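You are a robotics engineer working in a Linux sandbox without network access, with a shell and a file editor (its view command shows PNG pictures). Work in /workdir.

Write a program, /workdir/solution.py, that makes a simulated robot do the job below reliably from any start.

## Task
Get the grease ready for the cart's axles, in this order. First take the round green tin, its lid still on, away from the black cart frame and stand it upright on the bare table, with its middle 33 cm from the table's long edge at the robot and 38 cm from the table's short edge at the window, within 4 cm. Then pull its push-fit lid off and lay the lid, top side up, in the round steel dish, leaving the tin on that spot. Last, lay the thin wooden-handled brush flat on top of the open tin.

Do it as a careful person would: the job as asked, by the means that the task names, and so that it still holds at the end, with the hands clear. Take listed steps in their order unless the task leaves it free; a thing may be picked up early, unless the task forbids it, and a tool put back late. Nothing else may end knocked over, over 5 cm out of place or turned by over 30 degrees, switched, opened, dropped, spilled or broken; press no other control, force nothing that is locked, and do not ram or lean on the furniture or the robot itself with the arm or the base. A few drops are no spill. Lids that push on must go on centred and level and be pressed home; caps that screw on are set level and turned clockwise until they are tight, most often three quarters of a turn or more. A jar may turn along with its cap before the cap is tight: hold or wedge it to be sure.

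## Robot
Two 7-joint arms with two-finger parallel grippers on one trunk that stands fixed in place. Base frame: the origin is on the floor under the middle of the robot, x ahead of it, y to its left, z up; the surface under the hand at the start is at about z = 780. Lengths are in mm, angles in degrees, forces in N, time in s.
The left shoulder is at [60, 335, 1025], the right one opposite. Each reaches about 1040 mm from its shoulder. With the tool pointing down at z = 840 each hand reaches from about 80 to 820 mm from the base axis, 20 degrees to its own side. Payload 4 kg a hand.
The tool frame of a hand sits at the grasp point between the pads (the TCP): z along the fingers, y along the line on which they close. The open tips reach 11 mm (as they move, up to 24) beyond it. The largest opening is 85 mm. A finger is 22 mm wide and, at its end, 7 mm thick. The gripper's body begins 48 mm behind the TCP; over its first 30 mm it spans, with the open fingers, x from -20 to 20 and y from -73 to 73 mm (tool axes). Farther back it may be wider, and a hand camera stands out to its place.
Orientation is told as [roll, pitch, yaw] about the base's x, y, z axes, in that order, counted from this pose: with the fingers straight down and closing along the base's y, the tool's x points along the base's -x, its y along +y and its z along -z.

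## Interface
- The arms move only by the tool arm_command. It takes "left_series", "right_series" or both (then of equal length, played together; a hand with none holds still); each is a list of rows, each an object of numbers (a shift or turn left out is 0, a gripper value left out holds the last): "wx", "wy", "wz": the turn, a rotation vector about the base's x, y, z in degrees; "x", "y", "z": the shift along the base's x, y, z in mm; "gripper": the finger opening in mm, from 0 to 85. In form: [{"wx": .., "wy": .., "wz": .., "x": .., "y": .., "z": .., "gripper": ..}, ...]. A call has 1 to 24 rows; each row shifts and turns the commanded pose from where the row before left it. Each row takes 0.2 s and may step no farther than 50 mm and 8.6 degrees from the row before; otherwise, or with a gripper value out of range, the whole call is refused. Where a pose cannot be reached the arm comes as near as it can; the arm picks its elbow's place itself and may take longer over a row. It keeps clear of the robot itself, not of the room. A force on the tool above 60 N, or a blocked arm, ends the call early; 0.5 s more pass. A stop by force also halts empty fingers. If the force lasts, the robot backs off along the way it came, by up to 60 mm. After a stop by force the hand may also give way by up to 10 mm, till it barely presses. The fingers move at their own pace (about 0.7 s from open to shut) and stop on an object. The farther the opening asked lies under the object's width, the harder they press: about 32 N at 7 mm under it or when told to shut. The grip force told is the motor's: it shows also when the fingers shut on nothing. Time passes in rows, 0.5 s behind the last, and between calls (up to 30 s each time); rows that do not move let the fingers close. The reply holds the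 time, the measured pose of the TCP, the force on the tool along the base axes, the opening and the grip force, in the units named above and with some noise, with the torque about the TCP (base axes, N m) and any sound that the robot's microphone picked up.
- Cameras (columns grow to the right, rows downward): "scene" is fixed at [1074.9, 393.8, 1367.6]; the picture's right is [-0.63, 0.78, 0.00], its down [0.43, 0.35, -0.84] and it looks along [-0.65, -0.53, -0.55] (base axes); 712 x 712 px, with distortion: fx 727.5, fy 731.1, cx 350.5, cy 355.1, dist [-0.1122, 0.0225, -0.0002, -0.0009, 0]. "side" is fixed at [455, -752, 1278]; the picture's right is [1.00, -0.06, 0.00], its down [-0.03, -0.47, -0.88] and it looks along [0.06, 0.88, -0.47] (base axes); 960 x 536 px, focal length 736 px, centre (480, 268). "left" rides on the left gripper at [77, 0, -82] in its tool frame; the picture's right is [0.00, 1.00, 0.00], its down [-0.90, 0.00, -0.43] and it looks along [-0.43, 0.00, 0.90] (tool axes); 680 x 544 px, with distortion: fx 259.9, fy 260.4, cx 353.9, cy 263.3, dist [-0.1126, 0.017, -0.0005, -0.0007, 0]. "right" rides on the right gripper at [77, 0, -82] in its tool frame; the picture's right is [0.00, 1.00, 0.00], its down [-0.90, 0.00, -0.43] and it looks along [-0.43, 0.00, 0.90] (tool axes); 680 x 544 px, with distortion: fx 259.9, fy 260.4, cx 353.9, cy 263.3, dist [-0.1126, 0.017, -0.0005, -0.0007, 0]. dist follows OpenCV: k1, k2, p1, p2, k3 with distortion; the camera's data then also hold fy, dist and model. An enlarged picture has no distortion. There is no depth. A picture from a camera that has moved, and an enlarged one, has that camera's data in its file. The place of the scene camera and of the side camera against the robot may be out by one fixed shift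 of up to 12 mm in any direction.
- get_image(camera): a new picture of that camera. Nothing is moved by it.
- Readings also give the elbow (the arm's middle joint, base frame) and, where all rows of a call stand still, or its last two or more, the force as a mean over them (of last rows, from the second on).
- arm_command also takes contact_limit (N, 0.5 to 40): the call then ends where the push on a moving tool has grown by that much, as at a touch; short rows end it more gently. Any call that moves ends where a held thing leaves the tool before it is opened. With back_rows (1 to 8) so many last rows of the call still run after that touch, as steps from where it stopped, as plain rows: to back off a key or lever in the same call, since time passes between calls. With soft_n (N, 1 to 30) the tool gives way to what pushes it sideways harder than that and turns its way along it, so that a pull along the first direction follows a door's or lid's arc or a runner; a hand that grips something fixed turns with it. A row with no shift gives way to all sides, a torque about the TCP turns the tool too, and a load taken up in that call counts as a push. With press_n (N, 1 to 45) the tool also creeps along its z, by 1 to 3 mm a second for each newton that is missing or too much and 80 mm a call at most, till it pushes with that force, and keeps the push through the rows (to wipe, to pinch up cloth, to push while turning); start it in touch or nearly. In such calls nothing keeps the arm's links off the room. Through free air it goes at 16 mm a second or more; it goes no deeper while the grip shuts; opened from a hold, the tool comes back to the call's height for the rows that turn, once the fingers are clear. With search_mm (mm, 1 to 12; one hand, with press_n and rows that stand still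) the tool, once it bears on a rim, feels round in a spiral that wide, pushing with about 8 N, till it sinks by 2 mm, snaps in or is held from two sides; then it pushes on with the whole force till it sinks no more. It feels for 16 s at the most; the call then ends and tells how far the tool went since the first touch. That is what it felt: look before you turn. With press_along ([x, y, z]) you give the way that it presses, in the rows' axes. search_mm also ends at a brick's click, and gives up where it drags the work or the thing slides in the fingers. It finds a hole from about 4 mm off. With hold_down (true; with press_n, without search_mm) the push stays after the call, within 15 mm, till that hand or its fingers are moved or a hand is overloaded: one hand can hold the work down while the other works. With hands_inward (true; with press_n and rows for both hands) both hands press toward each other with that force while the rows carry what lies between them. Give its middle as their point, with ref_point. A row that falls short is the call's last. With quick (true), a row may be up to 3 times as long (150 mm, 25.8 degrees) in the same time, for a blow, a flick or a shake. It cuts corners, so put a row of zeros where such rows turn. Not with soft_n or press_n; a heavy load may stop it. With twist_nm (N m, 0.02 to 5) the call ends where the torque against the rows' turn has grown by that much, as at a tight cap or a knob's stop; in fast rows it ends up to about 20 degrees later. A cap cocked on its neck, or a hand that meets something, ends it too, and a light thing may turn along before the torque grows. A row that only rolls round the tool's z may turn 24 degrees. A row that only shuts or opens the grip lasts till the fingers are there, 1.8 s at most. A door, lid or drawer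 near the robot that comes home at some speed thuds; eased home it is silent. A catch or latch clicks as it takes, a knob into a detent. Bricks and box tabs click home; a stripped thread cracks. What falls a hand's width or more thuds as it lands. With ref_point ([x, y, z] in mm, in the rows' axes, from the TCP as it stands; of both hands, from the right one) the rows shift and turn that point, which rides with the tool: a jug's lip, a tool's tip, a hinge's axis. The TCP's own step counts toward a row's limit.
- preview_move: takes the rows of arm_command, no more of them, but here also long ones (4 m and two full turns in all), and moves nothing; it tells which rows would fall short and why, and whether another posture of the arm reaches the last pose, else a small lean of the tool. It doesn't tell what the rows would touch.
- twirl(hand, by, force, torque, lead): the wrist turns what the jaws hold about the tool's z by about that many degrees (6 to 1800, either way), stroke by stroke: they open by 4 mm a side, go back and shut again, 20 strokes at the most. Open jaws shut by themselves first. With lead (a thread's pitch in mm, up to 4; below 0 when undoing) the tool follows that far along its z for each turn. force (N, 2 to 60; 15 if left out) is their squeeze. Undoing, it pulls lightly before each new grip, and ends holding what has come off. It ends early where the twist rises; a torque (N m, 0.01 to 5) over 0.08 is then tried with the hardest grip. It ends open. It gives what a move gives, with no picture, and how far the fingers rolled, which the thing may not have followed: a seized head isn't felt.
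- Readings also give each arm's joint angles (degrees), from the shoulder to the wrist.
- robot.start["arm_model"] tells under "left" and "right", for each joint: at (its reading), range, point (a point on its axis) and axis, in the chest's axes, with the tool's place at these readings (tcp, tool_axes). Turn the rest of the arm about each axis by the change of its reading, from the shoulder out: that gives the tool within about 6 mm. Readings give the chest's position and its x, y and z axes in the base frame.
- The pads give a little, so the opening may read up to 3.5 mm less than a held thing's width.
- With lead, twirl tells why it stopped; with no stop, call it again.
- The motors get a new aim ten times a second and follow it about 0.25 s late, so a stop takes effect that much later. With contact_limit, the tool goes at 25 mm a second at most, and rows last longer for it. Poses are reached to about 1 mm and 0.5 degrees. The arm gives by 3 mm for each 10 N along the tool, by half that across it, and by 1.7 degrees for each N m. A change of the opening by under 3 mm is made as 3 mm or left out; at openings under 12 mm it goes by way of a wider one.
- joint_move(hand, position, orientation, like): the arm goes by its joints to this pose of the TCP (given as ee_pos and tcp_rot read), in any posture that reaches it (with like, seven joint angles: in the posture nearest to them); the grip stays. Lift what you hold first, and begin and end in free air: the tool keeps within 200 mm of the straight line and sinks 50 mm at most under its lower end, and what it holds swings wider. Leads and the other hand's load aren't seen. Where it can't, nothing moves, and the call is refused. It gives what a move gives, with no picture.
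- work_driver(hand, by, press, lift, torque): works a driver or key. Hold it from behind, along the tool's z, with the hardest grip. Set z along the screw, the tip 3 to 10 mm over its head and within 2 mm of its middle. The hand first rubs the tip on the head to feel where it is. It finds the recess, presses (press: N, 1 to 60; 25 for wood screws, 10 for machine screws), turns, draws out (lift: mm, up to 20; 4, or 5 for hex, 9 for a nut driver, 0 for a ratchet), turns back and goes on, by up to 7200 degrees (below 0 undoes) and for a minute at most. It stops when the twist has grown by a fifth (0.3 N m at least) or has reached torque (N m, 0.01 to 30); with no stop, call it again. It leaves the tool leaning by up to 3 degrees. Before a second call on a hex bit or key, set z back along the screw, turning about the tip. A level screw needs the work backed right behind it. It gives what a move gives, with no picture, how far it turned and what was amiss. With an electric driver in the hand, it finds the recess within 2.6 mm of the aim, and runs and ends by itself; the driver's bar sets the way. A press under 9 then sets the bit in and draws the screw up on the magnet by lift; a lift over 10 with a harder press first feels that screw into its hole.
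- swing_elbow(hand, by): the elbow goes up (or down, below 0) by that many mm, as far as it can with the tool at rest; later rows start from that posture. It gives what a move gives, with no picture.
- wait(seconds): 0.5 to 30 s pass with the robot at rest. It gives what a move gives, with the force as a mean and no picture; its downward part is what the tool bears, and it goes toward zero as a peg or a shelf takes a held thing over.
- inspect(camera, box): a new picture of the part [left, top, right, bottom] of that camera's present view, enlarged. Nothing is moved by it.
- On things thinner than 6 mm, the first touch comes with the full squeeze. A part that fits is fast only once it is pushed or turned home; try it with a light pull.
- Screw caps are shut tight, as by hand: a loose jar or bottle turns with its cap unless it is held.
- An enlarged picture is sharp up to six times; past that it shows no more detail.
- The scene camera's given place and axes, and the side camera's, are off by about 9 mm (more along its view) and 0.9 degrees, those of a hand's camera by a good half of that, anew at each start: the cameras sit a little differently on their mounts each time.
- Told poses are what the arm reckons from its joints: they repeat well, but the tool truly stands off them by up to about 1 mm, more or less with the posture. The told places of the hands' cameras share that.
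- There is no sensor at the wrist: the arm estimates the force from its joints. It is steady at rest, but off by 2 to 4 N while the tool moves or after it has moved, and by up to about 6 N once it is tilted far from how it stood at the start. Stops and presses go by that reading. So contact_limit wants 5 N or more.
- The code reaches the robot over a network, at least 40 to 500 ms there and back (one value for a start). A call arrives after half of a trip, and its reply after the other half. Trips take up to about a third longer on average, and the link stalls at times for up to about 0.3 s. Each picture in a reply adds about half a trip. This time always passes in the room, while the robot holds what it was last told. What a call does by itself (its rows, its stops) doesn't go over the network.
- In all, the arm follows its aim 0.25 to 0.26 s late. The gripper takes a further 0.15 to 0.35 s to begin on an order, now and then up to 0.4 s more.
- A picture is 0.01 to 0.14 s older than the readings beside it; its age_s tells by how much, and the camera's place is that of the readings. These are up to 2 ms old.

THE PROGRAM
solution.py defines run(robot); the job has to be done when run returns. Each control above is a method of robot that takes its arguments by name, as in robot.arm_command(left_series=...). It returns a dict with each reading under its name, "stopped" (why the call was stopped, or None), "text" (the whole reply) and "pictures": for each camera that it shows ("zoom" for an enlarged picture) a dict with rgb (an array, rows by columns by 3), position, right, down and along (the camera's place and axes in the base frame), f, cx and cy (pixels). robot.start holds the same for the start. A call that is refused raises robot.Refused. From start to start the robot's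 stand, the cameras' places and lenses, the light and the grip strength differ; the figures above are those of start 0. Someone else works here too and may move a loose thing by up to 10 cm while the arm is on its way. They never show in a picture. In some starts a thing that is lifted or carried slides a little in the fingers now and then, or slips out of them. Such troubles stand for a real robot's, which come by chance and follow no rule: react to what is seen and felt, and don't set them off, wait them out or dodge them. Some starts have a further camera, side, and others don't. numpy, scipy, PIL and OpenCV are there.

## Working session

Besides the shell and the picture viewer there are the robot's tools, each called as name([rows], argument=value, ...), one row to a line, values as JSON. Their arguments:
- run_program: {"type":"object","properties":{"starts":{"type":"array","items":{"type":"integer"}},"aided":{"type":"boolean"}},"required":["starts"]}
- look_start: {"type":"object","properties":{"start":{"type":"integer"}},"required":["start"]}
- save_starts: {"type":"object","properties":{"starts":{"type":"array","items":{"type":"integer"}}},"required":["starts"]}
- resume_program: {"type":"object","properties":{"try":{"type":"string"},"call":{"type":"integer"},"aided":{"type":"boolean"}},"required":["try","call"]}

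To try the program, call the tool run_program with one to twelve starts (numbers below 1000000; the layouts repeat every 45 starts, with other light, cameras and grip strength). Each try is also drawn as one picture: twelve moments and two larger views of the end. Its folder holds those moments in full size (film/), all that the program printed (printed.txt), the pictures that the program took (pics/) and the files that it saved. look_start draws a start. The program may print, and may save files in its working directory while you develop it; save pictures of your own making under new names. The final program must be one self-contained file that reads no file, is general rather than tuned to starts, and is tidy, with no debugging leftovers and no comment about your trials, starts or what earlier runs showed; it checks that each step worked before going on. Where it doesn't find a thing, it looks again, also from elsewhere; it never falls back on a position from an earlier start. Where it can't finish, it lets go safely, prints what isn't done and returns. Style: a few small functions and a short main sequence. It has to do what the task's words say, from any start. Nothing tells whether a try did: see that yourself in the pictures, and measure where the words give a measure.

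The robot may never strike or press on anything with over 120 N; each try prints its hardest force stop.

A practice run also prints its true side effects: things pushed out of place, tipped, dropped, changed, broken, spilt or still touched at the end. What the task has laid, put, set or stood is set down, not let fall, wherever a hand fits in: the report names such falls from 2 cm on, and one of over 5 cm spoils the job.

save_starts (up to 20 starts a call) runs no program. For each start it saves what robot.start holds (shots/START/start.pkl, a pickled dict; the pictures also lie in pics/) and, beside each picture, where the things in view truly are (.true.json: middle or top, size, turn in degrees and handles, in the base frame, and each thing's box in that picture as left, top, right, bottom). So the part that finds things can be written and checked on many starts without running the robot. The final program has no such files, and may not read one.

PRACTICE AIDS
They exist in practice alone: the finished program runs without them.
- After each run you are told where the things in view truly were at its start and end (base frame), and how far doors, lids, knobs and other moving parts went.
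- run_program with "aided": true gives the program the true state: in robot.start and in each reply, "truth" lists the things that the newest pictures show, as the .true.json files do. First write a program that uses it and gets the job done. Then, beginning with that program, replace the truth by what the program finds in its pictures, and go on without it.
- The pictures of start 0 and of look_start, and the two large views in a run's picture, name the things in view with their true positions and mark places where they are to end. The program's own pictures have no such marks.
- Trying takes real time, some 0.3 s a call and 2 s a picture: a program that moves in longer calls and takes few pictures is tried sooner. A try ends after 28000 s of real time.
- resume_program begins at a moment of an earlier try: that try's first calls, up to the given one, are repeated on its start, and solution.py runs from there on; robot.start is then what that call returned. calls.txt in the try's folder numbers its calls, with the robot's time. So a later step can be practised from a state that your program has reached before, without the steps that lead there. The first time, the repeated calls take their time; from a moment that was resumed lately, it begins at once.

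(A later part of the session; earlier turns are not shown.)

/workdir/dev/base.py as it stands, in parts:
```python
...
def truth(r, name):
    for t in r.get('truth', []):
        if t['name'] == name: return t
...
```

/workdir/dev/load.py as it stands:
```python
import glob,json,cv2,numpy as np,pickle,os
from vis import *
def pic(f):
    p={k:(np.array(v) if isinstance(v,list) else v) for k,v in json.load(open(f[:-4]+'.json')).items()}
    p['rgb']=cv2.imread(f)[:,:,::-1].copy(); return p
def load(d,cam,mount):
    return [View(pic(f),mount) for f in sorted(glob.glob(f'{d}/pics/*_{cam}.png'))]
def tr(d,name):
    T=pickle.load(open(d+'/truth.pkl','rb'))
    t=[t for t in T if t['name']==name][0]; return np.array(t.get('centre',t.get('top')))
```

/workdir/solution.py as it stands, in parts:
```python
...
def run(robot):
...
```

View /workdir/t1.png

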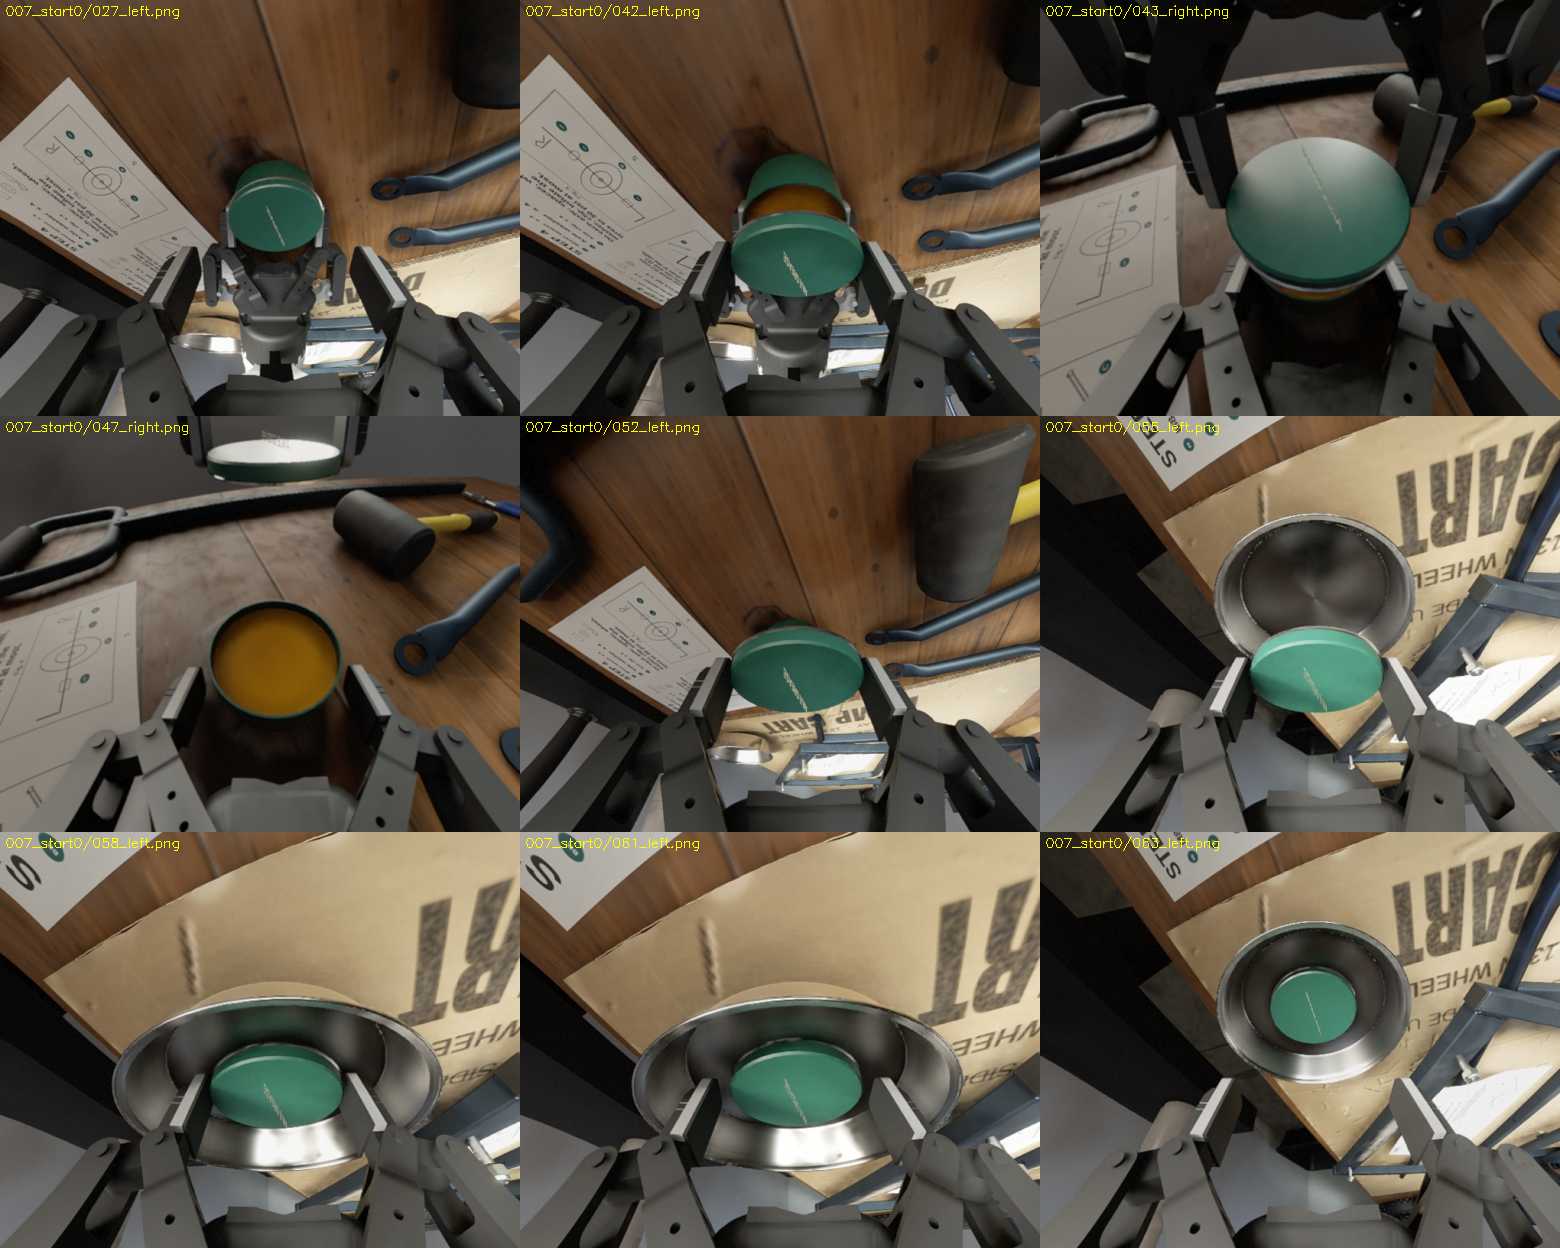

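```bash
cd /workdir; cat > dev/vis.py <<'E'
"""Stands the grease tin on its spot, lays its lid in the dish and the brush on the open tin."""
import cv2
import numpy as np
from scipy.optimize import least_squares
from scipy.spatial.transform import Rotation

TABLE_Z = 780.0
FROM_LONG_EDGE, FROM_SHORT_EDGE = 330.0, 380.0
TIN_WIDTH, TIN_HEIGHT = 71.0, 36.0
LID_WIDTH, LID_HEIGHT = 76.0, 9.0
DISH_WIDTH, DISH_HEIGHT = 148.0, 42.0
BRUSH_HEIGHT = 7.0
UP = np.array([0.0, 0.0, 1.0])


def heading(azimuth):
    a = np.radians(azimuth)
    return np.stack([np.cos(a), np.sin(a), 0 * a], -1)


def at_height(point, z):
    return np.array([point[0], point[1], z], float)


def apart(a, b):
    return np.hypot(a[0] - b[0], a[1] - b[1])


# ---------------------------------------------------------------- pictures

class View:
    """A hand camera's picture; mount is the camera's offset (turn, shift) in its own axes."""

    def __init__(self, picture, mount, opening=85.0):
        self.picture, self.mount, self.opening = picture, mount, opening
        self.rgb = np.asarray(picture["rgb"], np.float32)

    def pose(self, mount=None):
        mount = self.mount if mount is None else mount
        axes = np.array([self.picture[k] for k in ("right", "down", "along")], float)
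        turned = Rotation.from_rotvec(mount[:3], degrees=True).as_matrix() @ axes
        return self.picture["position"] + mount[3:] @ axes, turned

    def tangents(self, points):
        place, axes = self.pose()
        local = (points - place) @ axes.T
        return local[..., :2] / np.maximum(local[..., 2:], 1.0)

    def sample(self, points):
        """The colours at a grid of points in the room, and which of them the fingers leave free."""
        lens = self.picture
        x, y = np.moveaxis(self.tangents(points), -1, 0)
        k1, k2, p1, p2, k3 = lens.get("dist", np.zeros(5))
        r2 = np.minimum(x * x + y * y, 4.0)
        gain = 1 + r2 * (k1 + r2 * (k2 + r2 * k3))
        u = lens["cx"] + lens["f"] * (x * gain + 2 * p1 * x * y + p2 * (r2 + 2 * x * x))
        v = lens["cy"] + lens.get("fy", lens["f"]) * (y * gain + 2 * p2 * x * y + p1 * (r2 + 2 * y * y))
        height, width = self.rgb.shape[:2]
        free = (r2 < 4) & (u > 2) & (u < width - 3) & (v > 2) & (v < height - 3)
        outward = np.abs(x) + (85 - self.opening) / 230
        free &= y < np.interp(outward, (0.26, 0.27, 0.64, 1.05, 1.9), (0.68, 0.1, 0.12, 0.44, 0.95))
        return cv2.remap(self.rgb, np.float32(u), np.float32(v), cv2.INTER_LINEAR,
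                         borderMode=cv2.BORDER_REPLICATE), free

    def field(self, z):
        """Middle and half width of the part of the level z that this view shows well."""
        place = self.pose()[0]
        return at_height(place, z), min(1.5 * (place[2] - z) + 60, 450)


def level_grid(centre, half, step, azimuth=0.0):
    """A level grid of points: row after row along the azimuth, column after column to its left."""
    along, across = (step * np.arange(-round(h / step), round(h / step) + 1) for h in np.broadcast_to(half, 2))
    return centre + along[:, None, None] * heading(azimuth) + across[None, :, None] * heading(azimuth + 90)


def blur(image, sigma):
    return cv2.GaussianBlur(np.float32(image), (0, 0), sigma)


def shrink(mask, size):
    return cv2.erode(np.uint8(mask), np.ones((size, size), np.uint8), borderValue=0) > 0


def peak(image):
    return np.unravel_index(image.argmax(), image.shape)


def lightness(colours):
    return np.log(colours.mean(-1) + 10)


def warmth(colours):
    return np.log((colours[..., 0] + 8) / (colours[..., 2] + 8))


def coolness(colours):
    return -warmth(colours)


def greenness(colours):
    return np.log((colours[..., 1] + 8) / (np.maximum(colours[..., 0], 0.9 * colours[..., 2]) + 8))


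# ---------------------------------------------------------------- how a camera sits on its mount

def vertex(three):
    """Where the parabola through three neighbouring values peaks, counted from the middle one."""
    return 0.5 * (three[2] - three[0]) / max(2 * three[1] - three[0] - three[2], 1e-9)


def follow_marks(views, step=1.25, half=12, reach=16):
    """Follows marks on the table from view to view; gives their view tangents (NaN where unseen)."""
    grid = level_grid(np.array([650, 0, TABLE_Z + 4]), (400, 600), step)
    maps = []
    for view in views:
        colours, free = view.sample(grid)
        grey = lightness(colours)
        free &= np.linalg.norm(grid - view.pose()[0], axis=2) < 520
        maps.append((blur(grey, 0.9) - blur(grey, 6), shrink(free, 2 * half + 1)))
    tracks, wide = [], half + reach
    inner = shrink(np.ones(grid.shape[:2]), 2 * wide + 1)
    for detail, free in maps:
        marks = cv2.goodFeaturesToTrack(detail, 200, 0.02, 14, mask=np.uint8(free & inner), blockSize=9)
        for c, r in [] if marks is None else marks[:, 0].astype(int):
            patch = detail[r - half:r + half + 1, c - half:c + half + 1]
            track = np.full((len(views), 2), np.nan)
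            for k, (other, other_free) in enumerate(maps):
                window = other[r - wide:r + wide + 1, c - wide:c + wide + 1]
                fit = cv2.matchTemplate(window, patch, cv2.TM_CCOEFF_NORMED)
                i, j = peak(fit)
                if other_free[r, c] and fit[i, j] > 0.8 and 0 < i < 2 * reach and 0 < j < 2 * reach:
                    shift = [i - reach + vertex(fit[i - 1:i + 2, j]), j - reach + vertex(fit[i, j - 1:j + 2]), 0]
                    track[k] = views[k].tangents(grid[r, c] + step * np.array(shift))
            if np.isfinite(track[:, 0]).sum() >= 3:
                tracks.append(track)
    return np.array(tracks)


def ray_misses(views, tracks, mount):
    """How far each mark's rays pass from their common point."""
    places, axes = map(np.array, zip(*(view.pose(mount) for view in views)))
    rays = np.einsum("tvi,vij->tvj", np.dstack([np.nan_to_num(tracks), np.ones(tracks.shape[:2])]), axes)
    rays /= np.linalg.norm(rays, axis=2, keepdims=True)
    across = (np.eye(3) - rays[..., :, None] * rays[..., None, :]) * np.isfinite(tracks[..., :1, None])
    points = np.linalg.solve(across.sum(1), np.einsum("tvij,vj->ti", across, places)[..., None])[..., 0]
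    return np.einsum("tvij,tvj->tvi", across, points[:, None] - places)


def calibrate(views):
    """Corrects the views' shared mount so that they agree; tells whether they showed enough for it."""
    mount = views[0].mount
    for scale in (1.0, 0.4):
        tracks = follow_marks(views)
        if len(tracks) < 40:
            return False
        mount[:] = least_squares(lambda m: np.r_[ray_misses(views, tracks, m).ravel(), m[:3], m[3:] / 10],
                                 mount, loss="cauchy", f_scale=scale).x
    return True


# ---------------------------------------------------------------- finding things

def find_disc(view, shade, radius, heights, least, step=2.0):
    """The middle of a level disc that has more of the shade than what lies round it, or None."""
    offsets = level_grid(np.zeros(3), radius + 3 * step, step)
    distance = np.linalg.norm(offsets, axis=2) + 1e-6
    ring = np.exp(-0.5 * ((distance - radius) / (0.6 * step)) ** 2)
    best, middle = least, None
    for z in heights:
        grid = level_grid(*view.field(z), step)
        colours, free = view.sample(grid)
        slopes = np.array(np.gradient(blur(shade(colours), 1.0)))
        slopes *= free / np.sqrt((slopes ** 2).sum(0) + 0.02 ** 2)
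        score = -sum(cv2.filter2D(slopes[k], -1, ring * offsets[..., k] / distance, borderType=cv2.BORDER_CONSTANT)
                     for k in (0, 1)) / ring.sum()
        if score.max() > best:
            best, middle = score.max(), grid[peak(score)]
    DBG.append(best)
    return middle


def fit_circle(view, middle, radius, keep_height):
    """Fits a level circle of this radius to the outline that lies near the given one."""
    place = view.pose()[0]
    radii = radius + np.arange(-4, 4.1, 0.25)
    for _ in range(2):
        spokes = middle + radii[None, :, None] * heading(np.arange(0, 360, 4))[:, None]
        colours, free = view.sample(spokes)
        edge = np.linalg.norm(np.gradient(blur(colours, 1.5), axis=1), axis=2).argmax(1)
        rays = (spokes[np.arange(len(edge)), edge] - place)[free.all(1)]

        def misfit(trial, z=middle[2]):
            outline = place + rays * (trial[2] - place[2]) / rays[:, 2:]
            return np.r_[np.linalg.norm(outline - trial, axis=1) - radius, 10 * keep_height * (trial[2] - z)]
        middle = least_squares(misfit, middle, loss="soft_l1", f_scale=0.4).x
    return middle


def find_lid(view, heights):
    middle = find_disc(view, greenness, LID_WIDTH / 2, heights, 0.0)
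    return None if middle is None else fit_circle(view, middle, LID_WIDTH / 2, len(heights) == 1)


def find_dish(view):
    return find_disc(view, coolness, DISH_WIDTH / 2, TABLE_Z + DISH_HEIGHT + np.array([0, 4, 8]), 0.0)


def find_open_tin(view):
    return find_disc(view, warmth, TIN_WIDTH / 2 - 2.5, [TABLE_Z + TIN_HEIGHT - 2], 0.0, 1.0)


def brush_scores(colours, free, step):
    """How much each point looks like the middle of a brush that lies along the rows, bristles last."""
    shades = np.dstack([warmth(colours), 0.5 * lightness(colours), free]).astype(np.float32)

    def part(along, across, length, width):
        mean = cv2.blur(shades, (max(round(width / step), 1) | 1, round(length / step) | 1))
        return np.roll(mean, (-round(along / step), -round(across / step)), (0, 1))
    stripes = []
    for along in (-70, -47, -24, -1, 22):
        handle, left, right = (part(along, across, 22, width) for across, width in ((0, 8), (9, 3), (-9, 3)))
        stands_out = ((handle - left) * (handle - right))[..., :2].sum(2)
        stripes.append(np.tanh(np.sqrt(np.maximum(stands_out, 0)) / 0.1) * handle[..., 2])
    neck, ferrule, bristles = part(32, 0, 12, 8), part(50, 0, 16, 10), part(70, 0, 16, 8)
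    steel = np.minimum(neck[..., 0], bristles[..., 0] + 0.1) - ferrule[..., 0]
    dark = neck[..., 1] - bristles[..., 1]
    return np.mean(stripes, 0) * np.tanh(np.maximum(steel, 0) / 0.25) * np.tanh(np.maximum(dark, 0) / 0.1)


def find_brush(view, z):
    """The brush's middle with the azimuth of its bristles, as four numbers, or None."""
    middle, half = view.field(z)
    azimuths = np.arange(0, 360, 5)
    for step in (2.0, 0.75):
        found = []
        for azimuth in azimuths:
            grid = level_grid(middle, half, step, azimuth)
            score = brush_scores(*view.sample(grid), step)
            found.append((score.max(), azimuth, grid[peak(score)]))
        best, azimuth, middle = max(found, key=lambda f: f[0])
        half, azimuths = (100, 30), azimuth + np.arange(-5, 5.1, 0.5)
    DBG.append(best)
    return np.r_[middle, azimuth]


def find_edge(views, middle, outward):
    """The outermost straight edge of wood, beyond middle, that the views agree on: (point, azimuth)."""
    lines = []
    for azimuth in outward + np.arange(-10, 10.1, 0.5):
        grid = level_grid(middle, (400, 180), 2.0, azimuth)
        steps = []
        for view in views:
            colours, free = view.sample(grid)
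            shade = cv2.blur(warmth(colours) + 0.2 * lightness(colours), (7, 3))
            step = np.tanh((np.roll(shade, 2, 0) - np.roll(shade, -2, 0)) / 0.15)
            steps.append(np.where(shrink(free, 9), step, np.nan))
        seen = np.isfinite(steps).sum(0) >= 2
        agreed = np.where(seen, np.fmin.reduce(steps), 0)
        lines.append((azimuth, grid[:, grid.shape[1] // 2], agreed.sum(1) / np.maximum(seen.sum(1), 90)))
    DBG.append(np.max([l[2] for l in lines], 0))
    return lines
DBG = []
E
cat > dev/t_find.py <<'E'
import time,sys
from load import *
import vis
np.set_printoptions(precision=1,suppress=True,linewidth=200,floatmode='fixed')
M=pickle.load(open('dev/mounts.pkl','rb'))
what=sys.argv[1]
for d in sorted(glob.glob('runs/008_*')):
    VL=load(d,'left',M[d,'left']); VR=load(d,'right',M[d,'right'])
    out=[]; t=time.time()
    if what=='lid':
        T=tr(d,'grease tin lid'); T[2]=863
        for v in VR+[VL[0],VL[1],VL[2]]:
            p=find_lid(v,np.arange(790,890,6)); out.append('%.2f%s'%(DBG[-1],p-T if np.linalg.norm(p-T)<40 else 'X'))
    if what=='dish':
        T=tr(d,'steel parts dish'); T[2]=830
        for v in VR+[VL[0],VL[1],VL[2],VL[3]]:
            p=find_dish(v); out.append('%.2f%s'%(DBG[-1],(p-T).round().astype(int) if np.linalg.norm(p-T)<40 else 'X'))
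    if what=='brush':
        T=np.r_[tr(d,'grease brush')[:2],795,90]
        for v in [VR[2],VR[3],VL[3],VL[4],VL[5],VL[2],VL[7],VR[0]]:
            p=find_brush(v,795); out.append('%.2f%s'%(DBG[-1],(p-T)[[0,1,3]] if np.linalg.norm(p-T)<40 else 'X'))
    print(d[-3:],' '.join(out),'%.1fs'%(time.time()-t))
E
python3 dev/t_find.py lid; python3 dev/t_find.py dish; python3 dev/t_find.py brush
```

```text
rt0 0.76[-10.9   3.2  10.6] 0.95[  1.7  -2.2 -10.1] 0.86[ -2.5 -10.9 -13.2] 0.56X 0.97[-1.6 -0.6 -7.6] 0.62[ -3.2   4.1 -28.8] 0.47X 0.61X 4.9s
rt1 0.91[-0.8  0.6 -1.5] 0.91[  1.7   0.2 -13.9] 0.79[-0.1 -0.9 -5.6] 0.46X 0.93[  0.3  -1.3 -10.3] 0.88[-4.9 15.3  6.9] 0.44X 0.62X 4.9s
t10 0.84[ 1.8  0.5 -9.9] 0.92[  1.1  -0.6 -11.8] 0.76[ -2.7 -10.4 -17.5] 0.48X 0.94[ -0.5  -0.9 -12.0] 0.65[-8.8 18.4 10.9] 0.45X 0.61X 4.5s
t12 0.85[  7.2  -0.5 -13.9] 0.85[  4.8   1.6 -15.4] 0.95[-1.2 -1.6 -7.5] 0.53X 0.95[-0.4 -1.1 -8.4] 0.65[-5.1 21.6 11.8] 0.43X 0.64X 4.1s
t14 0.96[  4.2   0.6 -10.5] 0.86[  3.4   0.1 -12.2] 0.93[ -1.4  -6.9 -14.0] 0.47X 0.98[ 0.2 -1.0 -8.5] 0.68X 0.42X 0.65X 4.3s
t15 0.59[-18.5   7.7  12.3] 0.92[ 1.0 -1.3 -8.4] 0.76[ -2.7 -10.2 -13.7] 0.47X 0.94[-0.7 -1.2 -8.5] 0.71[-8.8 17.3  9.6] 0.44X 0.62X 4.2s
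t16 0.90[ 1.4  1.3 -6.4] 0.97[  0.6   1.2 -11.4] 0.87[ -4.3  -6.1 -14.4] 0.55X 0.97[-0.1  0.1 -9.9] 0.73[-5.7 16.9  9.0] 0.44X 0.66X 4.3s
rt2 0.83[ 1.7  1.5 -3.8] 0.82[  4.4   2.3 -12.1] 0.90[ 1.6  0.5 -7.6] 0.40X 0.90[ 2.1  0.2 -9.1] 0.71[-4.2 17.6  7.3] 0.46X 0.63X 4.8s
rt3 0.93[ 2.9 -0.1 -6.2] 0.56[-0.8 -0.0 -2.2] 0.91[  1.2  -5.0 -11.0] 0.44X 0.98[ 0.3 -1.2 -8.7] 0.81[-8.3 15.7  8.4] 0.45X 0.64X 4.9s
rt4 0.86[-2.6  1.2  0.6] 0.94[  3.7  -0.3 -13.0] 0.88[ 0.4 -0.5 -3.9] 0.43X 0.96[-0.2 -0.4 -8.1] 0.72[-4.2 15.7  7.4] 0.46X 0.64X 4.6s
rt7 0.76[-4.6  0.7  3.9] 0.84[  5.2   2.6 -16.2] 0.93[-0.1 -0.2 -7.2] 0.48X 0.93[ 0.1  0.2 -9.0] 0.61X 0.44X 0.61X 4.3s
rt8 0.83[ 2.6  1.2 -6.5] 0.52[-1.4  0.5 -2.9] 0.92[ 0.1  0.2 -4.9] 0.46X 0.95[-0.1 -1.1 -9.2] 0.44X 0.44X 0.58X 4.2s
rt0 0.91[-2 -1  0] 0.88[-1 -2  0] 0.91[-1  0  0] 0.52X 0.75[-3  0  0] 0.93[-1  1  0] 0.42X 0.49X 0.93[0 0 0] 1.1s
rt1 0.92[ 3 -2  0] 0.93[ 1 -1  0] 0.55[-1 -3 -8] 0.48X 0.86[ 1 -1  0] 0.96[1 2 0] 0.43X 0.44X 0.90[ 1 -1  0] 1.1s
t10 0.81[ 1 -3  0] 0.89[1 0 0] 0.86[ 1  2 -4] 0.52X 0.71[ 1 -1  0] 0.92[-1 -1  0] 0.38X 0.51X 0.91[1 1 0] 1.0s
t12 0.39X 0.56[ 1 -3  0] 0.39X 0.50X 0.60[-2 -1  0] 0.82[0 2 0] 0.59[-2  2  0] 0.44X 0.85[-1  0  0] 1.0s
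t14 0.73[0 0 0] 0.82[0 1 0] 0.57[-1 -3 -4] 0.51X 0.65[ 1 -2  0] 0.95[0 3 0] 0.49[-1  4  0] 0.47X 0.96[1 1 0] 1.0s
t15 0.95[ 1 -1  0] 0.94[-1 -1  0] 0.87[ 2 -1  0] 0.52X 0.76[1 0 0] 0.95[-1  2  0] 0.39X 0.48X 0.96[-1 -1  0] 1.0s
t16 0.91[1 0 0] 0.89[0 0 0] 0.51[-1 -3 -8] 0.47X 0.65[ 0 -1  0] 0.94[1 2 0] 0.40X 0.43X 0.93[1 0 0] 1.0s
rt2 0.73[ 3 -1 -4] 0.66[-1  0  0] 0.42X 0.45X 0.72[ 2 -1  0] 0.91[-1  2  0] 0.61[-1  2  0] 0.42X 0.94[-2  0  0] 1.0s
rt3 0.91[0 0 0] 0.91[ 2 -2  0] 0.66[ 2 -3 -4] 0.54X 0.80[ 1 -3  0] 0.93[0 1 0] 0.55[0 4 0] 0.50X 0.94[1 0 0] 1.0s
rt4 0.90[0 0 0] 0.84[-2 -2  0] 0.57[-3 -6 -8] 0.52X 0.64[-2 -1  0] 0.92[0 3 0] 0.44[1 4 0] 0.45X 0.96[2 1 0] 1.0s
rt7 0.87[0 0 0] 0.83[0 0 0] 0.42[-3 -4 -8] 0.46X 0.70[-1 -1  0] 0.93[-1  1  0] 0.65[1 1 0] 0.40X 0.95[-1 -1  0] 1.0s
rt8 0.79[-3 -1  0] 0.90[ 1 -1  0] 0.61[-1 -1 -4] 0.54X 0.65[ 1  0 -4] 0.62[-3  0  0] 0.53[-1  4  0] 0.44X 0.94[1 0 0] 1.0s
rt0 0.87X 0.78X 0.90X 0.96X 0.77X 0.79X 0.88X 0.69[-11.2  -1.8  -0.5] 35.0s
rt1 0.90X 0.57X 0.54X 0.81X 0.54X 0.51X 0.38X 0.72X 34.2s
t10 0.88X 0.79X 0.60X 0.32X 0.52X 0.69X 0.77X 0.87X 33.5s
t12 0.69X 0.73X 0.83X 0.71X 0.80X 0.79X 0.42X 0.46X 26.9s
t14 0.92X 0.97[ 0.4 -0.0  0.0] 0.80X 0.98[0.0 1.8 0.0] 0.99[-0.0  0.8  0.0] 0.65X 0.27X 0.76X 33.2s
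t15 0.88[-3.7 -1.4 -4.0] 0.70X 0.89X 0.99X 0.76X 0.70X 0.28X 0.73X 36.0s
t16 0.79X 0.47X 0.90X 0.33X 0.37X 0.62X 0.85X 0.93X 32.0s
rt2 0.84X 0.89X 0.81X 0.74X 0.73X 0.48X 0.44X 0.85X 30.8s
rt3 0.94X 0.94[ 0.4 -2.5 -0.5] 0.62X 0.71X 0.98[ 1.3  3.4 -0.5] 0.66X 0.75X 0.94X 32.8s
rt4 0.80X 0.28X 0.56X 0.55X 0.39X 0.27X 0.86X 0.93X 33.8s
rt7 0.44X 0.89X 0.55X 0.54X 0.87[ 0.0  2.3 -0.5] 0.45X 0.39X 0.87X 34.0s
rt8 0.97X 0.76X 0.60X 0.67X 0.93[-0.0  3.0  0.5] 0.60X 0.44X 0.96X 33.2s
```

```bash
cd /workdir; python3 - <<'E'
import re
s=open('dev/vis.py').read()
a=s.index('def brush_scores'); b=s.index('def find_edge')
s=s[:a]+'''def brush_scores(colours, free, step):
    """How much each point looks like the middle of a brush that lies along the rows, bristles last."""
    shades = np.dstack([warmth(colours), 0.5 * lightness(colours), free]).astype(np.float32)

    def part(along, across, length, width):
        mean = cv2.blur(shades, (int(width / step) | 1, int(length / step) | 1))
        return cv2.warpAffine(mean, np.float32([[1, 0, -across / step], [0, 1, -along / step]]), free.shape[::-1])
    stripes = []
    for along in (-70, -47, -24, -1, 22):
        handle, left, right = (part(along, across, 22, width) for across, width in ((0, 7), (9, 3), (-9, 3)))
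        stands_out = ((handle - left) * (handle - right))[..., :2].sum(2)
        in_view = np.minimum(left[..., 2], right[..., 2])
        stripes.append(np.tanh(np.sqrt(np.maximum(stands_out, 0)) / 0.1) * in_view)
    neck, ferrule, bristles = part(32, 0, 12, 7), part(50, 0, 16, 10), part(70, 0, 16, 7)
    steel = np.tanh(np.maximum(np.minimum(neck[..., 0], bristles[..., 0] + 0.1) - ferrule[..., 0], 0) / 0.25)
    dark = np.tanh(np.maximum(neck[..., 1] - bristles[..., 1], 0) / 0.1)
    return np.mean(stripes, 0) * steel * dark * bristles[..., 2]


def find_brush(view, z):
    """The brush's middle with the azimuth of its bristles, as four numbers, or None."""
    middle, half = view.field(z)
    azimuths = np.arange(0, 360, 5)
    for step in (2.0, 0.75):
        found = []
        for azimuth in azimuths:
            grid = level_grid(middle, half, step, azimuth)
            score = brush_scores(*view.sample(grid), step)
            found.append((score.max(), azimuth, grid[peak(score)]))
        best, azimuth, middle = max(found, key=lambda f: f[0])
        half, azimuths = (100, 25), azimuth + np.arange(-5, 5.1, 0.5)
    DBG.append(best)
    return np.r_[middle, azimuth]


'''+s[b:]
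open('dev/vis.py','w').write(s)
E
cat > dev/t_rad.py <<'E'
from load import *
M=pickle.load(open('dev/mounts.pkl','rb'))
rows=[]
for d in sorted(glob.glob('runs/008_*')):
    v=load(d,'right',M[d,'right'])[4]; T=tr(d,'grease tin lid'); T[2]=863
    radii=np.arange(28,46,0.125)
    c,f=v.sample(T+radii[None,:,None]*heading(np.arange(0,360,4))[:,None])
    g=greenness(c); e=-np.gradient(blur(g,3),axis=1); 
    e2=np.linalg.norm(np.gradient(blur(c,3),axis=1),axis=2)
    print(d[-3:],'green edge %.2f'%np.mean(radii[e.argmax(1)]),'rgb edge %.2f'%np.mean(radii[e2.argmax(1)]))
    rows.append(c[...,::-1].astype(np.uint8))
cv2.imwrite('t1.png',cv2.resize(np.vstack([np.hstack(rows[i:i+4]) for i in (0,4,8)]),None,fx=2,fy=2))
print([t for t in pickle.load(open(d+'/truth.pkl','rb')) if 'tin' in t['name']][:2])
E
python3 dev/t_rad.py; python3 dev/t_find.py brush
```

```text
rt0 green edge 36.78 rgb edge 36.59
rt1 green edge 37.00 rgb edge 36.70
t10 green edge 36.56 rgb edge 35.82
t12 green edge 36.90 rgb edge 36.30
t14 green edge 36.69 rgb edge 36.36
t15 green edge 36.96 rgb edge 36.57
t16 green edge 36.66 rgb edge 36.25
rt2 green edge 37.08 rgb edge 36.49
rt3 green edge 36.49 rgb edge 36.42
rt4 green edge 36.92 rgb edge 36.44
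rt7 green edge 37.04 rgb edge 36.38
rt8 green edge 37.05 rgb edge 36.38
[{'name': 'grease tin', 'centre': [573.0, -239.0, 844.0], 'size': [71.0, 71.0, 36.0], 'yaw': 90.0, 'tilt': 0, 'foot_top_z': [826.0, 862.0]}, {'name': 'grease tin lid', 'centre': [573.0, -239.0, 859.0], 'size': [76.0, 76.0, 9.0], 'yaw': 90.0, 'tilt': 0, 'foot_top_z': [854.0, 863.0]}]
Still running in the background as job /tmp/bash_jobs.1000/56c682480db2 (pid 2398).
```

```bash
cat /tmp/bash_jobs.1000/56c682480db2/stdout | tail -12; kill -- -$(cat /tmp/bash_jobs.1000/56c682480db2/pid)
```

```text
rt1 green edge 37.00 rgb edge 36.70
t10 green edge 36.56 rgb edge 35.82
t12 green edge 36.90 rgb edge 36.30
t14 green edge 36.69 rgb edge 36.36
t15 green edge 36.96 rgb edge 36.57
t16 green edge 36.66 rgb edge 36.25
rt2 green edge 37.08 rgb edge 36.49
rt3 green edge 36.49 rgb edge 36.42
rt4 green edge 36.92 rgb edge 36.44
rt7 green edge 37.04 rgb edge 36.38
rt8 green edge 37.05 rgb edge 36.38
[{'name': 'grease tin', 'centre': [573.0, -239.0, 844.0], 'size': [71.0, 71.0, 36.0], 'yaw': 90.0, 'tilt': 0, 'foot_top_z': [826.0, 862.0]}, {'name': 'grease tin lid', 'centre': [573.0, -239.0, 859.0], 'size': [76.0, 76.0, 9.0], 'yaw': 90.0, 'tilt': 0, 'foot_top_z': [854.0, 863.0]}]
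```

```bash
cd /workdir; python3 - <<'E'
s=open('dev/vis.py').read()
a=s.index('def brush_scores'); b=s.index('def find_edge')
s=s[:a]+'''def brush_scores(colours, free, step):
    """How much each point looks like the middle of a brush that lies along the rows, bristles last."""
    def mean(image, along, across, length, width):
        box = cv2.blur(np.float32(image), (int(width / step) | 1, int(length / step) | 1))
        return cv2.warpAffine(box, np.float32([[1, 0, -across / step], [0, 1, -along / step]]), free.shape[::-1])
    warm, light = warmth(colours), 0.5 * lightness(colours)
    stripe = 0
    for shade in (warm, light):
        inside = mean(shade, 0, 0, 18, 7)
        stripe += (inside - mean(shade, 0, 9, 18, 3)) * (inside - mean(shade, 0, -9, 18, 3))
    handle = mean(np.tanh(np.sqrt(np.maximum(stripe, 0)) / 0.1) * free, -23, 0, 108, 0)
    ferrule = np.minimum(mean(warm, 32, 0, 12, 7), mean(warm, 70, 0, 16, 7) + 0.1) - mean(warm, 50, 0, 16, 10)
    bristles = (mean(light, 32, 0, 12, 7) - mean(light, 70, 0, 16, 7)) * mean(free, 70, 0, 16, 7)
    return handle * np.tanh(np.maximum(ferrule, 0) / 0.25) * np.tanh(np.maximum(bristles, 0) / 0.1)


def find_brush(view, z):
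    """The brush's middle with the azimuth of its bristles, as four numbers, or None."""
    middle, half = view.field(z)
    azimuths = np.arange(0, 360, 5)
    for step in (2.0, 0.75):
        found = []
        for azimuth in azimuths:
            grid = level_grid(middle, half, step, azimuth)
            score = brush_scores(*view.sample(grid), step)
            found.append((score.max(), azimuth, grid[peak(score)].copy()))
        best, azimuth, middle = max(found, key=lambda f: f[0])
        half, azimuths = (100, 25), azimuth + np.arange(-5, 5.1, 0.5)
    DBG.append(best)
    return np.r_[middle, azimuth]


'''+s[b:]
s=s.replace('''        local = (points - place) @ axes.T
        return local[..., :2] / np.maximum(local[..., 2:], 1.0)
''','''        right, down, along = np.tensordot(axes, points - place, (1, -1)).astype(np.float32)
        return np.array([right, down]) / np.maximum(along, 1)
''').replace("x, y = np.moveaxis(self.tangents(points), -1, 0)","x, y = self.tangents(points)")
s=s.replace('k1, k2, p1, p2, k3 = lens.get("dist", np.zeros(5))','k1, k2, p1, p2, k3 = map(float, lens["dist"])')
s=s.replace('return np.log(colours.mean(-1) + 10)','return np.log(colours[..., 0] + colours[..., 1] + colours[..., 2] + 30)')
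s=s.replace("min(1.5 * (place[2] - z) + 60, 450)","min(1.3 * (place[2] - z) + 40, 380)")
open('dev/vis.py','w').write(s)
E
cat > dev/prof.py <<'E'
from load import *
import cProfile,pstats
M=pickle.load(open('dev/mounts.pkl','rb')); d='runs/008_start0'
v=load(d,'left',M[d,'left'])[3]
cProfile.run('print(find_brush(v,795),DBG)','/tmp/p'); pstats.Stats('/tmp/p').sort_stats('tottime').print_stats(8)
E
timeout 100 python3 dev/prof.py | cut -c1-130; rm dev/prof.py
```

```text
[877.40111312 188.05998583 795.         285.        ] [np.float32(0.6566767)]
Sun Jan  3 10:46:23 2027    /tmp/p

         12736 function calls (12732 primitive calls) in 1.370 seconds

   Ordered by: internal time
   List reduced from 120 to 8 due to restriction <8>

   ncalls  tottime  percall  cumtime  percall filename:lineno(function)
     1209    0.540    0.000    0.540    0.000 {warpAffine}
     1209    0.157    0.000    0.157    0.000 {blur}
       93    0.155    0.002    0.155    0.002 {remap}
       93    0.106    0.001    0.119    0.001 /workdir/dev/vis.py:71(level_grid)
       93    0.083    0.001    0.162    0.002 /workdir/dev/vis.py:44(tangents)
       93    0.075    0.001    0.434    0.005 /workdir/dev/vis.py:49(sample)
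       93    0.067    0.001    0.803    0.009 /workdir/dev/vis.py:213(brush_scores)
```

```bash
cd /workdir; cat > dev/t_b2.py <<'E'
from load import *
np.set_printoptions(precision=2,suppress=True,linewidth=220,floatmode='fixed')
M=pickle.load(open('dev/mounts.pkl','rb'))
for d in sorted(glob.glob('runs/008_*'))[:12]:
    VL=load(d,'left',M[d,'left']); VR=load(d,'right',M[d,'right'])
    T=at_height(tr(d,'grease brush'),795)
    out=[]
    for v in (VL[3],VL[5],VR[3]):
        c,f=v.sample(level_grid(T,(100,26),1.0,90))
        w=warmth(c); l=0.5*lightness(c)
        p=lambda im,a,b: im[100+a:100+b,23:30].mean()
        out.append('w %s l %s s %.2f'%(np.array([p(w,26,38),p(w,43,58),p(w,62,78)]),np.array([p(l,26,38),p(l,43,58),p(l,62,78)]),brush_scores(c,f,1.0)[90:111].max()))
    print(d[-3:],' | '.join(out))
E
python3 dev/t_b2.py
```

```text
rt0 w [0.25 0.07 0.66] l [3.24 2.98 2.88] s 0.65 | w [ 0.46 -0.09  0.60] l [3.18 3.02 2.78] s 0.52 | w [0.42 0.02 0.48] l [3.12 2.89 2.78] s 0.63
rt1 w [ 0.25 -0.03  0.16] l [3.20 3.05 3.00] s 0.54 | w [ 0.65 -0.16  0.24] l [3.02 3.21 2.97] s 0.18 | w [ 0.26 -0.05  0.35] l [3.29 3.16 2.98] s 0.66
t10 w [0.18 0.04 0.46] l [3.03 2.86 2.72] s 0.61 | w [ 0.32 -0.15  0.41] l [2.98 2.90 2.65] s 0.63 | w [ 0.27 -0.10  0.28] l [3.25 3.09 2.95] s 0.69
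t12 w [ 0.37 -0.09  0.28] l [3.15 2.73 2.78] s 0.62 | w [ 0.35 -0.18  0.37] l [3.11 3.02 2.66] s 0.92 | w [ 0.24 -0.02  0.36] l [3.22 3.30 2.84] s 0.76
t14 w [0.65 0.01 0.57] l [2.92 2.73 2.49] s 0.91 | w [ 0.72 -0.18  0.57] l [2.86 2.79 2.42] s 0.98 | w [0.65 0.00 0.55] l [2.94 2.92 2.50] s 0.97
t15 w [0.28 0.04 0.39] l [3.19 3.22 2.84] s 0.76 | w [ 0.52 -0.14  0.30] l [3.07 3.08 2.83] s 0.81 | w [ 0.37 -0.11  0.23] l [3.08 2.86 2.73] s 0.90
t16 w [0.13 0.07 0.58] l [3.32 2.97 3.06] s 0.28 | w [ 0.23 -0.07  0.42] l [3.25 3.12 2.98] s 0.50 | w [0.26 0.01 0.43] l [3.26 3.16 3.02] s 0.48
rt2 w [0.44 0.08 0.20] l [3.14 2.87 2.87] s 0.67 | w [ 0.69 -0.14  0.20] l [2.89 3.11 2.92] s 0.34 | w [ 0.34 -0.08  0.27] l [3.16 3.16 2.81] s 0.90
rt3 w [0.48 0.05 0.48] l [3.11 3.02 2.66] s 0.87 | w [ 0.76 -0.16  0.39] l [2.85 2.96 2.61] s 0.56 | w [0.57 0.09 0.56] l [3.06 2.87 2.60] s 0.94
rt4 w [0.28 0.09 0.48] l [3.27 3.00 2.99] s 0.50 | w [ 0.30 -0.09  0.11] l [3.28 3.19 2.73] s 0.61 | w [ 0.32 -0.04  0.35] l [3.23 3.05 2.96] s 0.71
rt7 w [ 0.19 -0.04  0.20] l [3.29 3.02 3.05] s 0.56 | w [ 0.40 -0.17  0.25] l [3.10 3.15 2.90] s 0.29 | w [ 0.24 -0.05  0.30] l [3.27 3.26 2.95] s 0.65
rt8 w [0.26 0.00 0.39] l [3.20 3.11 2.84] s 0.72 | w [ 0.50 -0.24  0.22] l [3.01 3.03 2.81] s 0.63 | w [0.41 0.01 0.39] l [3.14 2.88 2.80] s 0.82
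```

```bash
cd /workdir; python3 - <<'E'
s=open('dev/vis.py').read()
a=s.index('    warm, light = warmth(colours), 0.5'); b=s.index('def find_brush')
s=s[:a]+'''    def stripe(shade):
        flanks = np.maximum(mean(shade, 0, 10, 14, 3), mean(shade, 0, -10, 14, 3))
        return mean(shade, 0, 0, 14, 7) - flanks

    def enough(excess, scale):
        return np.tanh(np.maximum(excess, 0) / scale)
    warm, light = warmth(colours), lightness(colours)
    wood = enough(np.maximum(stripe(warm), 0.4 * stripe(light)), 0.05) * free
    handle = mean(wood, -23, 0, 112, 0) - 0.3 * mean(wood, -104, 0, 20, 0)
    steel = mean(warm, 50, 0, 16, 10)
    ferrule = enough(mean(warm, 0, 0, 76, 7) - steel, 0.12) * enough(mean(warm, 70, 0, 16, 7) - steel, 0.12)
    bristles = enough(np.maximum(mean(light, -23, 0, 112, 7), mean(light, 50, 0, 16, 10)) - mean(light, 70, 0, 16, 7), 0.25)
    return handle * ferrule * bristles * mean(free, 70, 0, 16, 7)


'''+s[b:]
s=s.replace("half, azimuths = (100, 25)","half, azimuths = (130, 25)")
open('dev/vis.py','w').write(s)
E
cat > dev/t_b3.py <<'E'
from load import *
import sys
from multiprocessing import Pool
cv2.setNumThreads(1)
np.set_printoptions(precision=1,suppress=True,linewidth=220,floatmode='fixed')
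M=pickle.load(open('dev/mounts.pkl','rb'))
def job(d):
    VL=load(d,'left',M[d,'left']); VR=load(d,'right',M[d,'right'])
    T=at_height(tr(d,'grease brush'),795)
    out=[]; ims=[]
    for v in (VL[3],VL[4],VL[5],VR[3]):
        m,h=v.field(795); true=0; false=(0,0,m)
        for az in range(0,360,5):
            g=level_grid(m,h,2.0,az); s=brush_scores(*v.sample(g),2.0)
            near=np.linalg.norm(g-T,axis=2)<30
            if abs(az-90)<=15: true=max(true,(s*near).max()); s=s*~near
            if s.max()>false[0]: false=(s.max(),az,g[peak(s)].copy())
        out.append('%.2f/%.2f'%(true,false[0]))
        c,f=v.sample(level_grid(false[2],(110,40),1.0,false[1])); im=np.ascontiguousarray(c.transpose(1,0,2)[...,::-1].astype(np.uint8))
        cv2.putText(im,out[-1],(2,12),0,0.4,(0,255,255),1); ims.append(im)
    return d[-3:]+' '+' '.join(out),np.hstack(ims)
R=Pool(2).map(job,sorted(glob.glob('runs/008_*')))
print('\n'.join(r[0] for r in R)); cv2.imwrite('t1.png',np.vstack([r[1] for r in R]))
E
time OMP_NUM_THREADS=1 OPENBLAS_NUM_THREADS=1 timeout 500 python3 dev/t_b3.py
```

```text
rt0 0.92/0.99 0.79/0.88 0.29/0.83 0.89/0.88
rt1 0.73/0.94 0.92/0.97 0.41/0.91 0.90/0.95
t10 0.89/0.98 0.75/0.98 0.48/0.84 0.93/0.91
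t12 0.96/0.96 0.92/0.92 0.93/0.89 0.99/0.87
t14 0.98/0.99 1.00/0.99 0.85/0.98 1.00/0.92
t15 0.96/0.96 0.98/0.89 0.73/0.92 0.98/0.94
t16 0.74/0.84 0.52/1.00 0.44/0.80 0.73/0.96
rt2 0.82/0.80 0.71/0.95 0.56/0.95 0.99/0.92
rt3 0.95/0.86 0.81/0.90 0.46/0.88 0.99/0.89
rt4 0.80/0.88 0.66/0.82 0.67/0.75 0.93/0.94
rt7 0.83/0.94 0.50/0.80 0.27/0.83 0.93/0.95
rt8 0.93/0.90 0.87/0.86 0.50/0.85 0.98/0.82
real	0m41.340s
user	1m17.252s
sys	0m2.927s
```

View /workdir/t1.png

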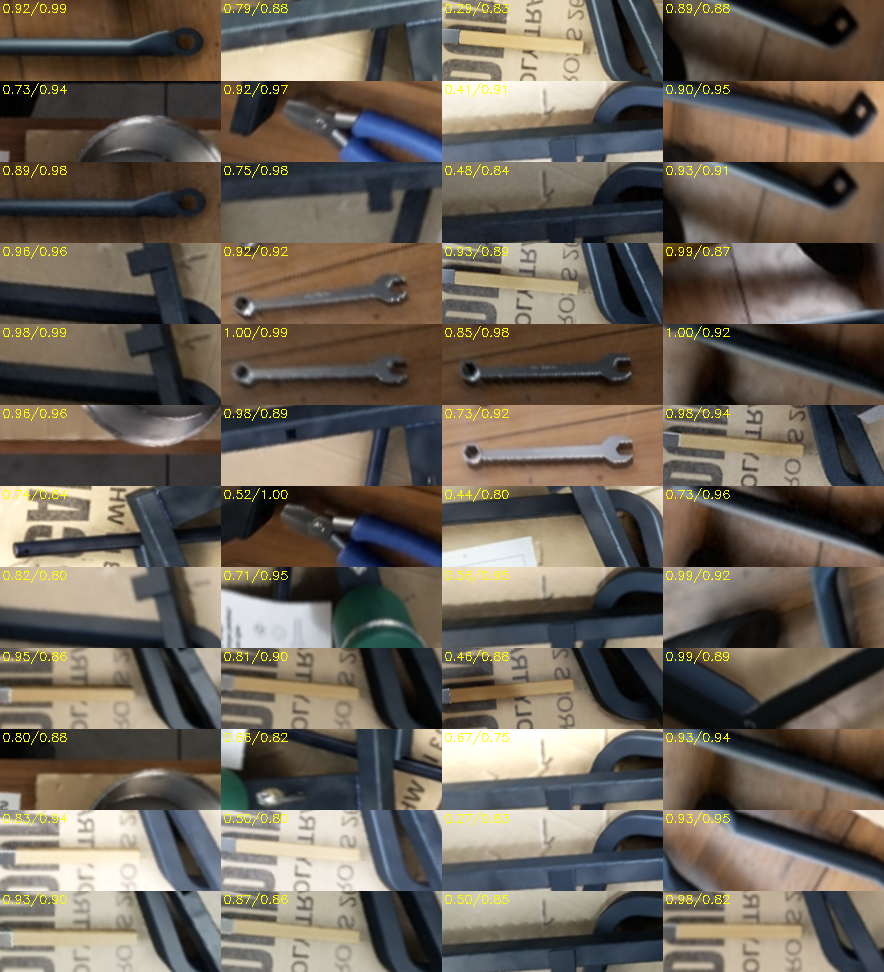

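```bash
cd /workdir; python3 - <<'E'
s=open('dev/vis.py').read()
a=s.index('def brush_scores'); b=s.index('def find_brush')
s=s[:a]+'''def brush_scores(colours, free, step):
    """How much each point looks like the middle of a brush that lies along the rows, bristles last."""
    def box(image, length, width):
        return cv2.blur(np.float32(image), (int(width / step) | 1, int(length / step) | 1))

    def at(image, along, across=0):
        return np.roll(image, (-round(along / step), -round(across / step)), (0, 1))

    def stripe(shade):
        line = box(shade, 14, 1.5)
        left, right = at(line, 0, 4), at(line, 0, -4)
        beside = [np.minimum(at(line, 0, 8 * side), at(line, 0, 10 * side)) for side in (1, -1)]
        return np.minimum(left - beside[0], right - beside[1]) - np.abs(left - right)

    def enough(excess, scale):
        return np.tanh(np.maximum(excess, 0) / scale)
    warm, light = box(warmth(colours), 14, 7), box(lightness(colours), 14, 7)
    edged = enough(np.maximum(stripe(warmth(colours)), 0.4 * stripe(lightness(colours))), 0.05)
    handle = at(box(edged * free, 112, 0), -23) - 0.3 * at(box(edged, 20, 0), -104)
    wooden = enough(np.min([at(warm, along) for along in range(-70, 35, 17)], 0) - at(warm, 50), 0.12)
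    ferrule = enough(at(warm, 70) - at(warm, 50), 0.12)
    narrow = enough(np.minimum(at(warm, 50, 14), at(warm, 50, -14)) - at(warm, 50) + 0.1, 0.12)
    bristles = enough(np.maximum(at(light, -23), at(light, 50)) - at(light, 70), 0.25)
    score = handle * wooden * ferrule * narrow * bristles * at(free, 70)
    score[:round(85 / step)] = score[-round(80 / step):] = 0
    return score


'''+s[b:]
open('dev/vis.py','w').write(s)
E
time OMP_NUM_THREADS=1 OPENBLAS_NUM_THREADS=1 timeout 500 python3 dev/t_b3.py
```

```text
rt0 0.31/0.61 0.55/0.30 0.15/0.45 0.62/0.37
rt1 0.59/0.51 0.91/0.64 0.78/0.70 0.76/0.51
t10 0.26/0.48 0.57/0.47 0.76/0.44 0.77/0.58
t12 0.94/0.65 0.87/0.58 0.98/0.56 0.90/0.58
t14 0.96/0.50 1.00/0.65 1.00/0.63 1.00/0.75
t15 0.35/0.39 0.89/0.69 0.96/0.51 0.96/0.69
t16 0.17/0.50 0.36/0.32 0.73/0.47 0.65/0.55
rt2 0.76/0.61 0.22/0.70 0.97/0.69 0.97/0.63
rt3 0.50/0.46 0.82/0.50 0.93/0.85 0.93/0.74
rt4 0.41/0.54 0.66/0.30 0.73/0.36 0.83/0.75
rt7 0.36/0.51 0.32/0.37 0.15/0.47 0.84/0.46
rt8 0.35/0.56 0.80/0.54 0.90/0.50 0.95/0.73
real	0m28.914s
user	0m51.584s
sys	0m3.776s
```

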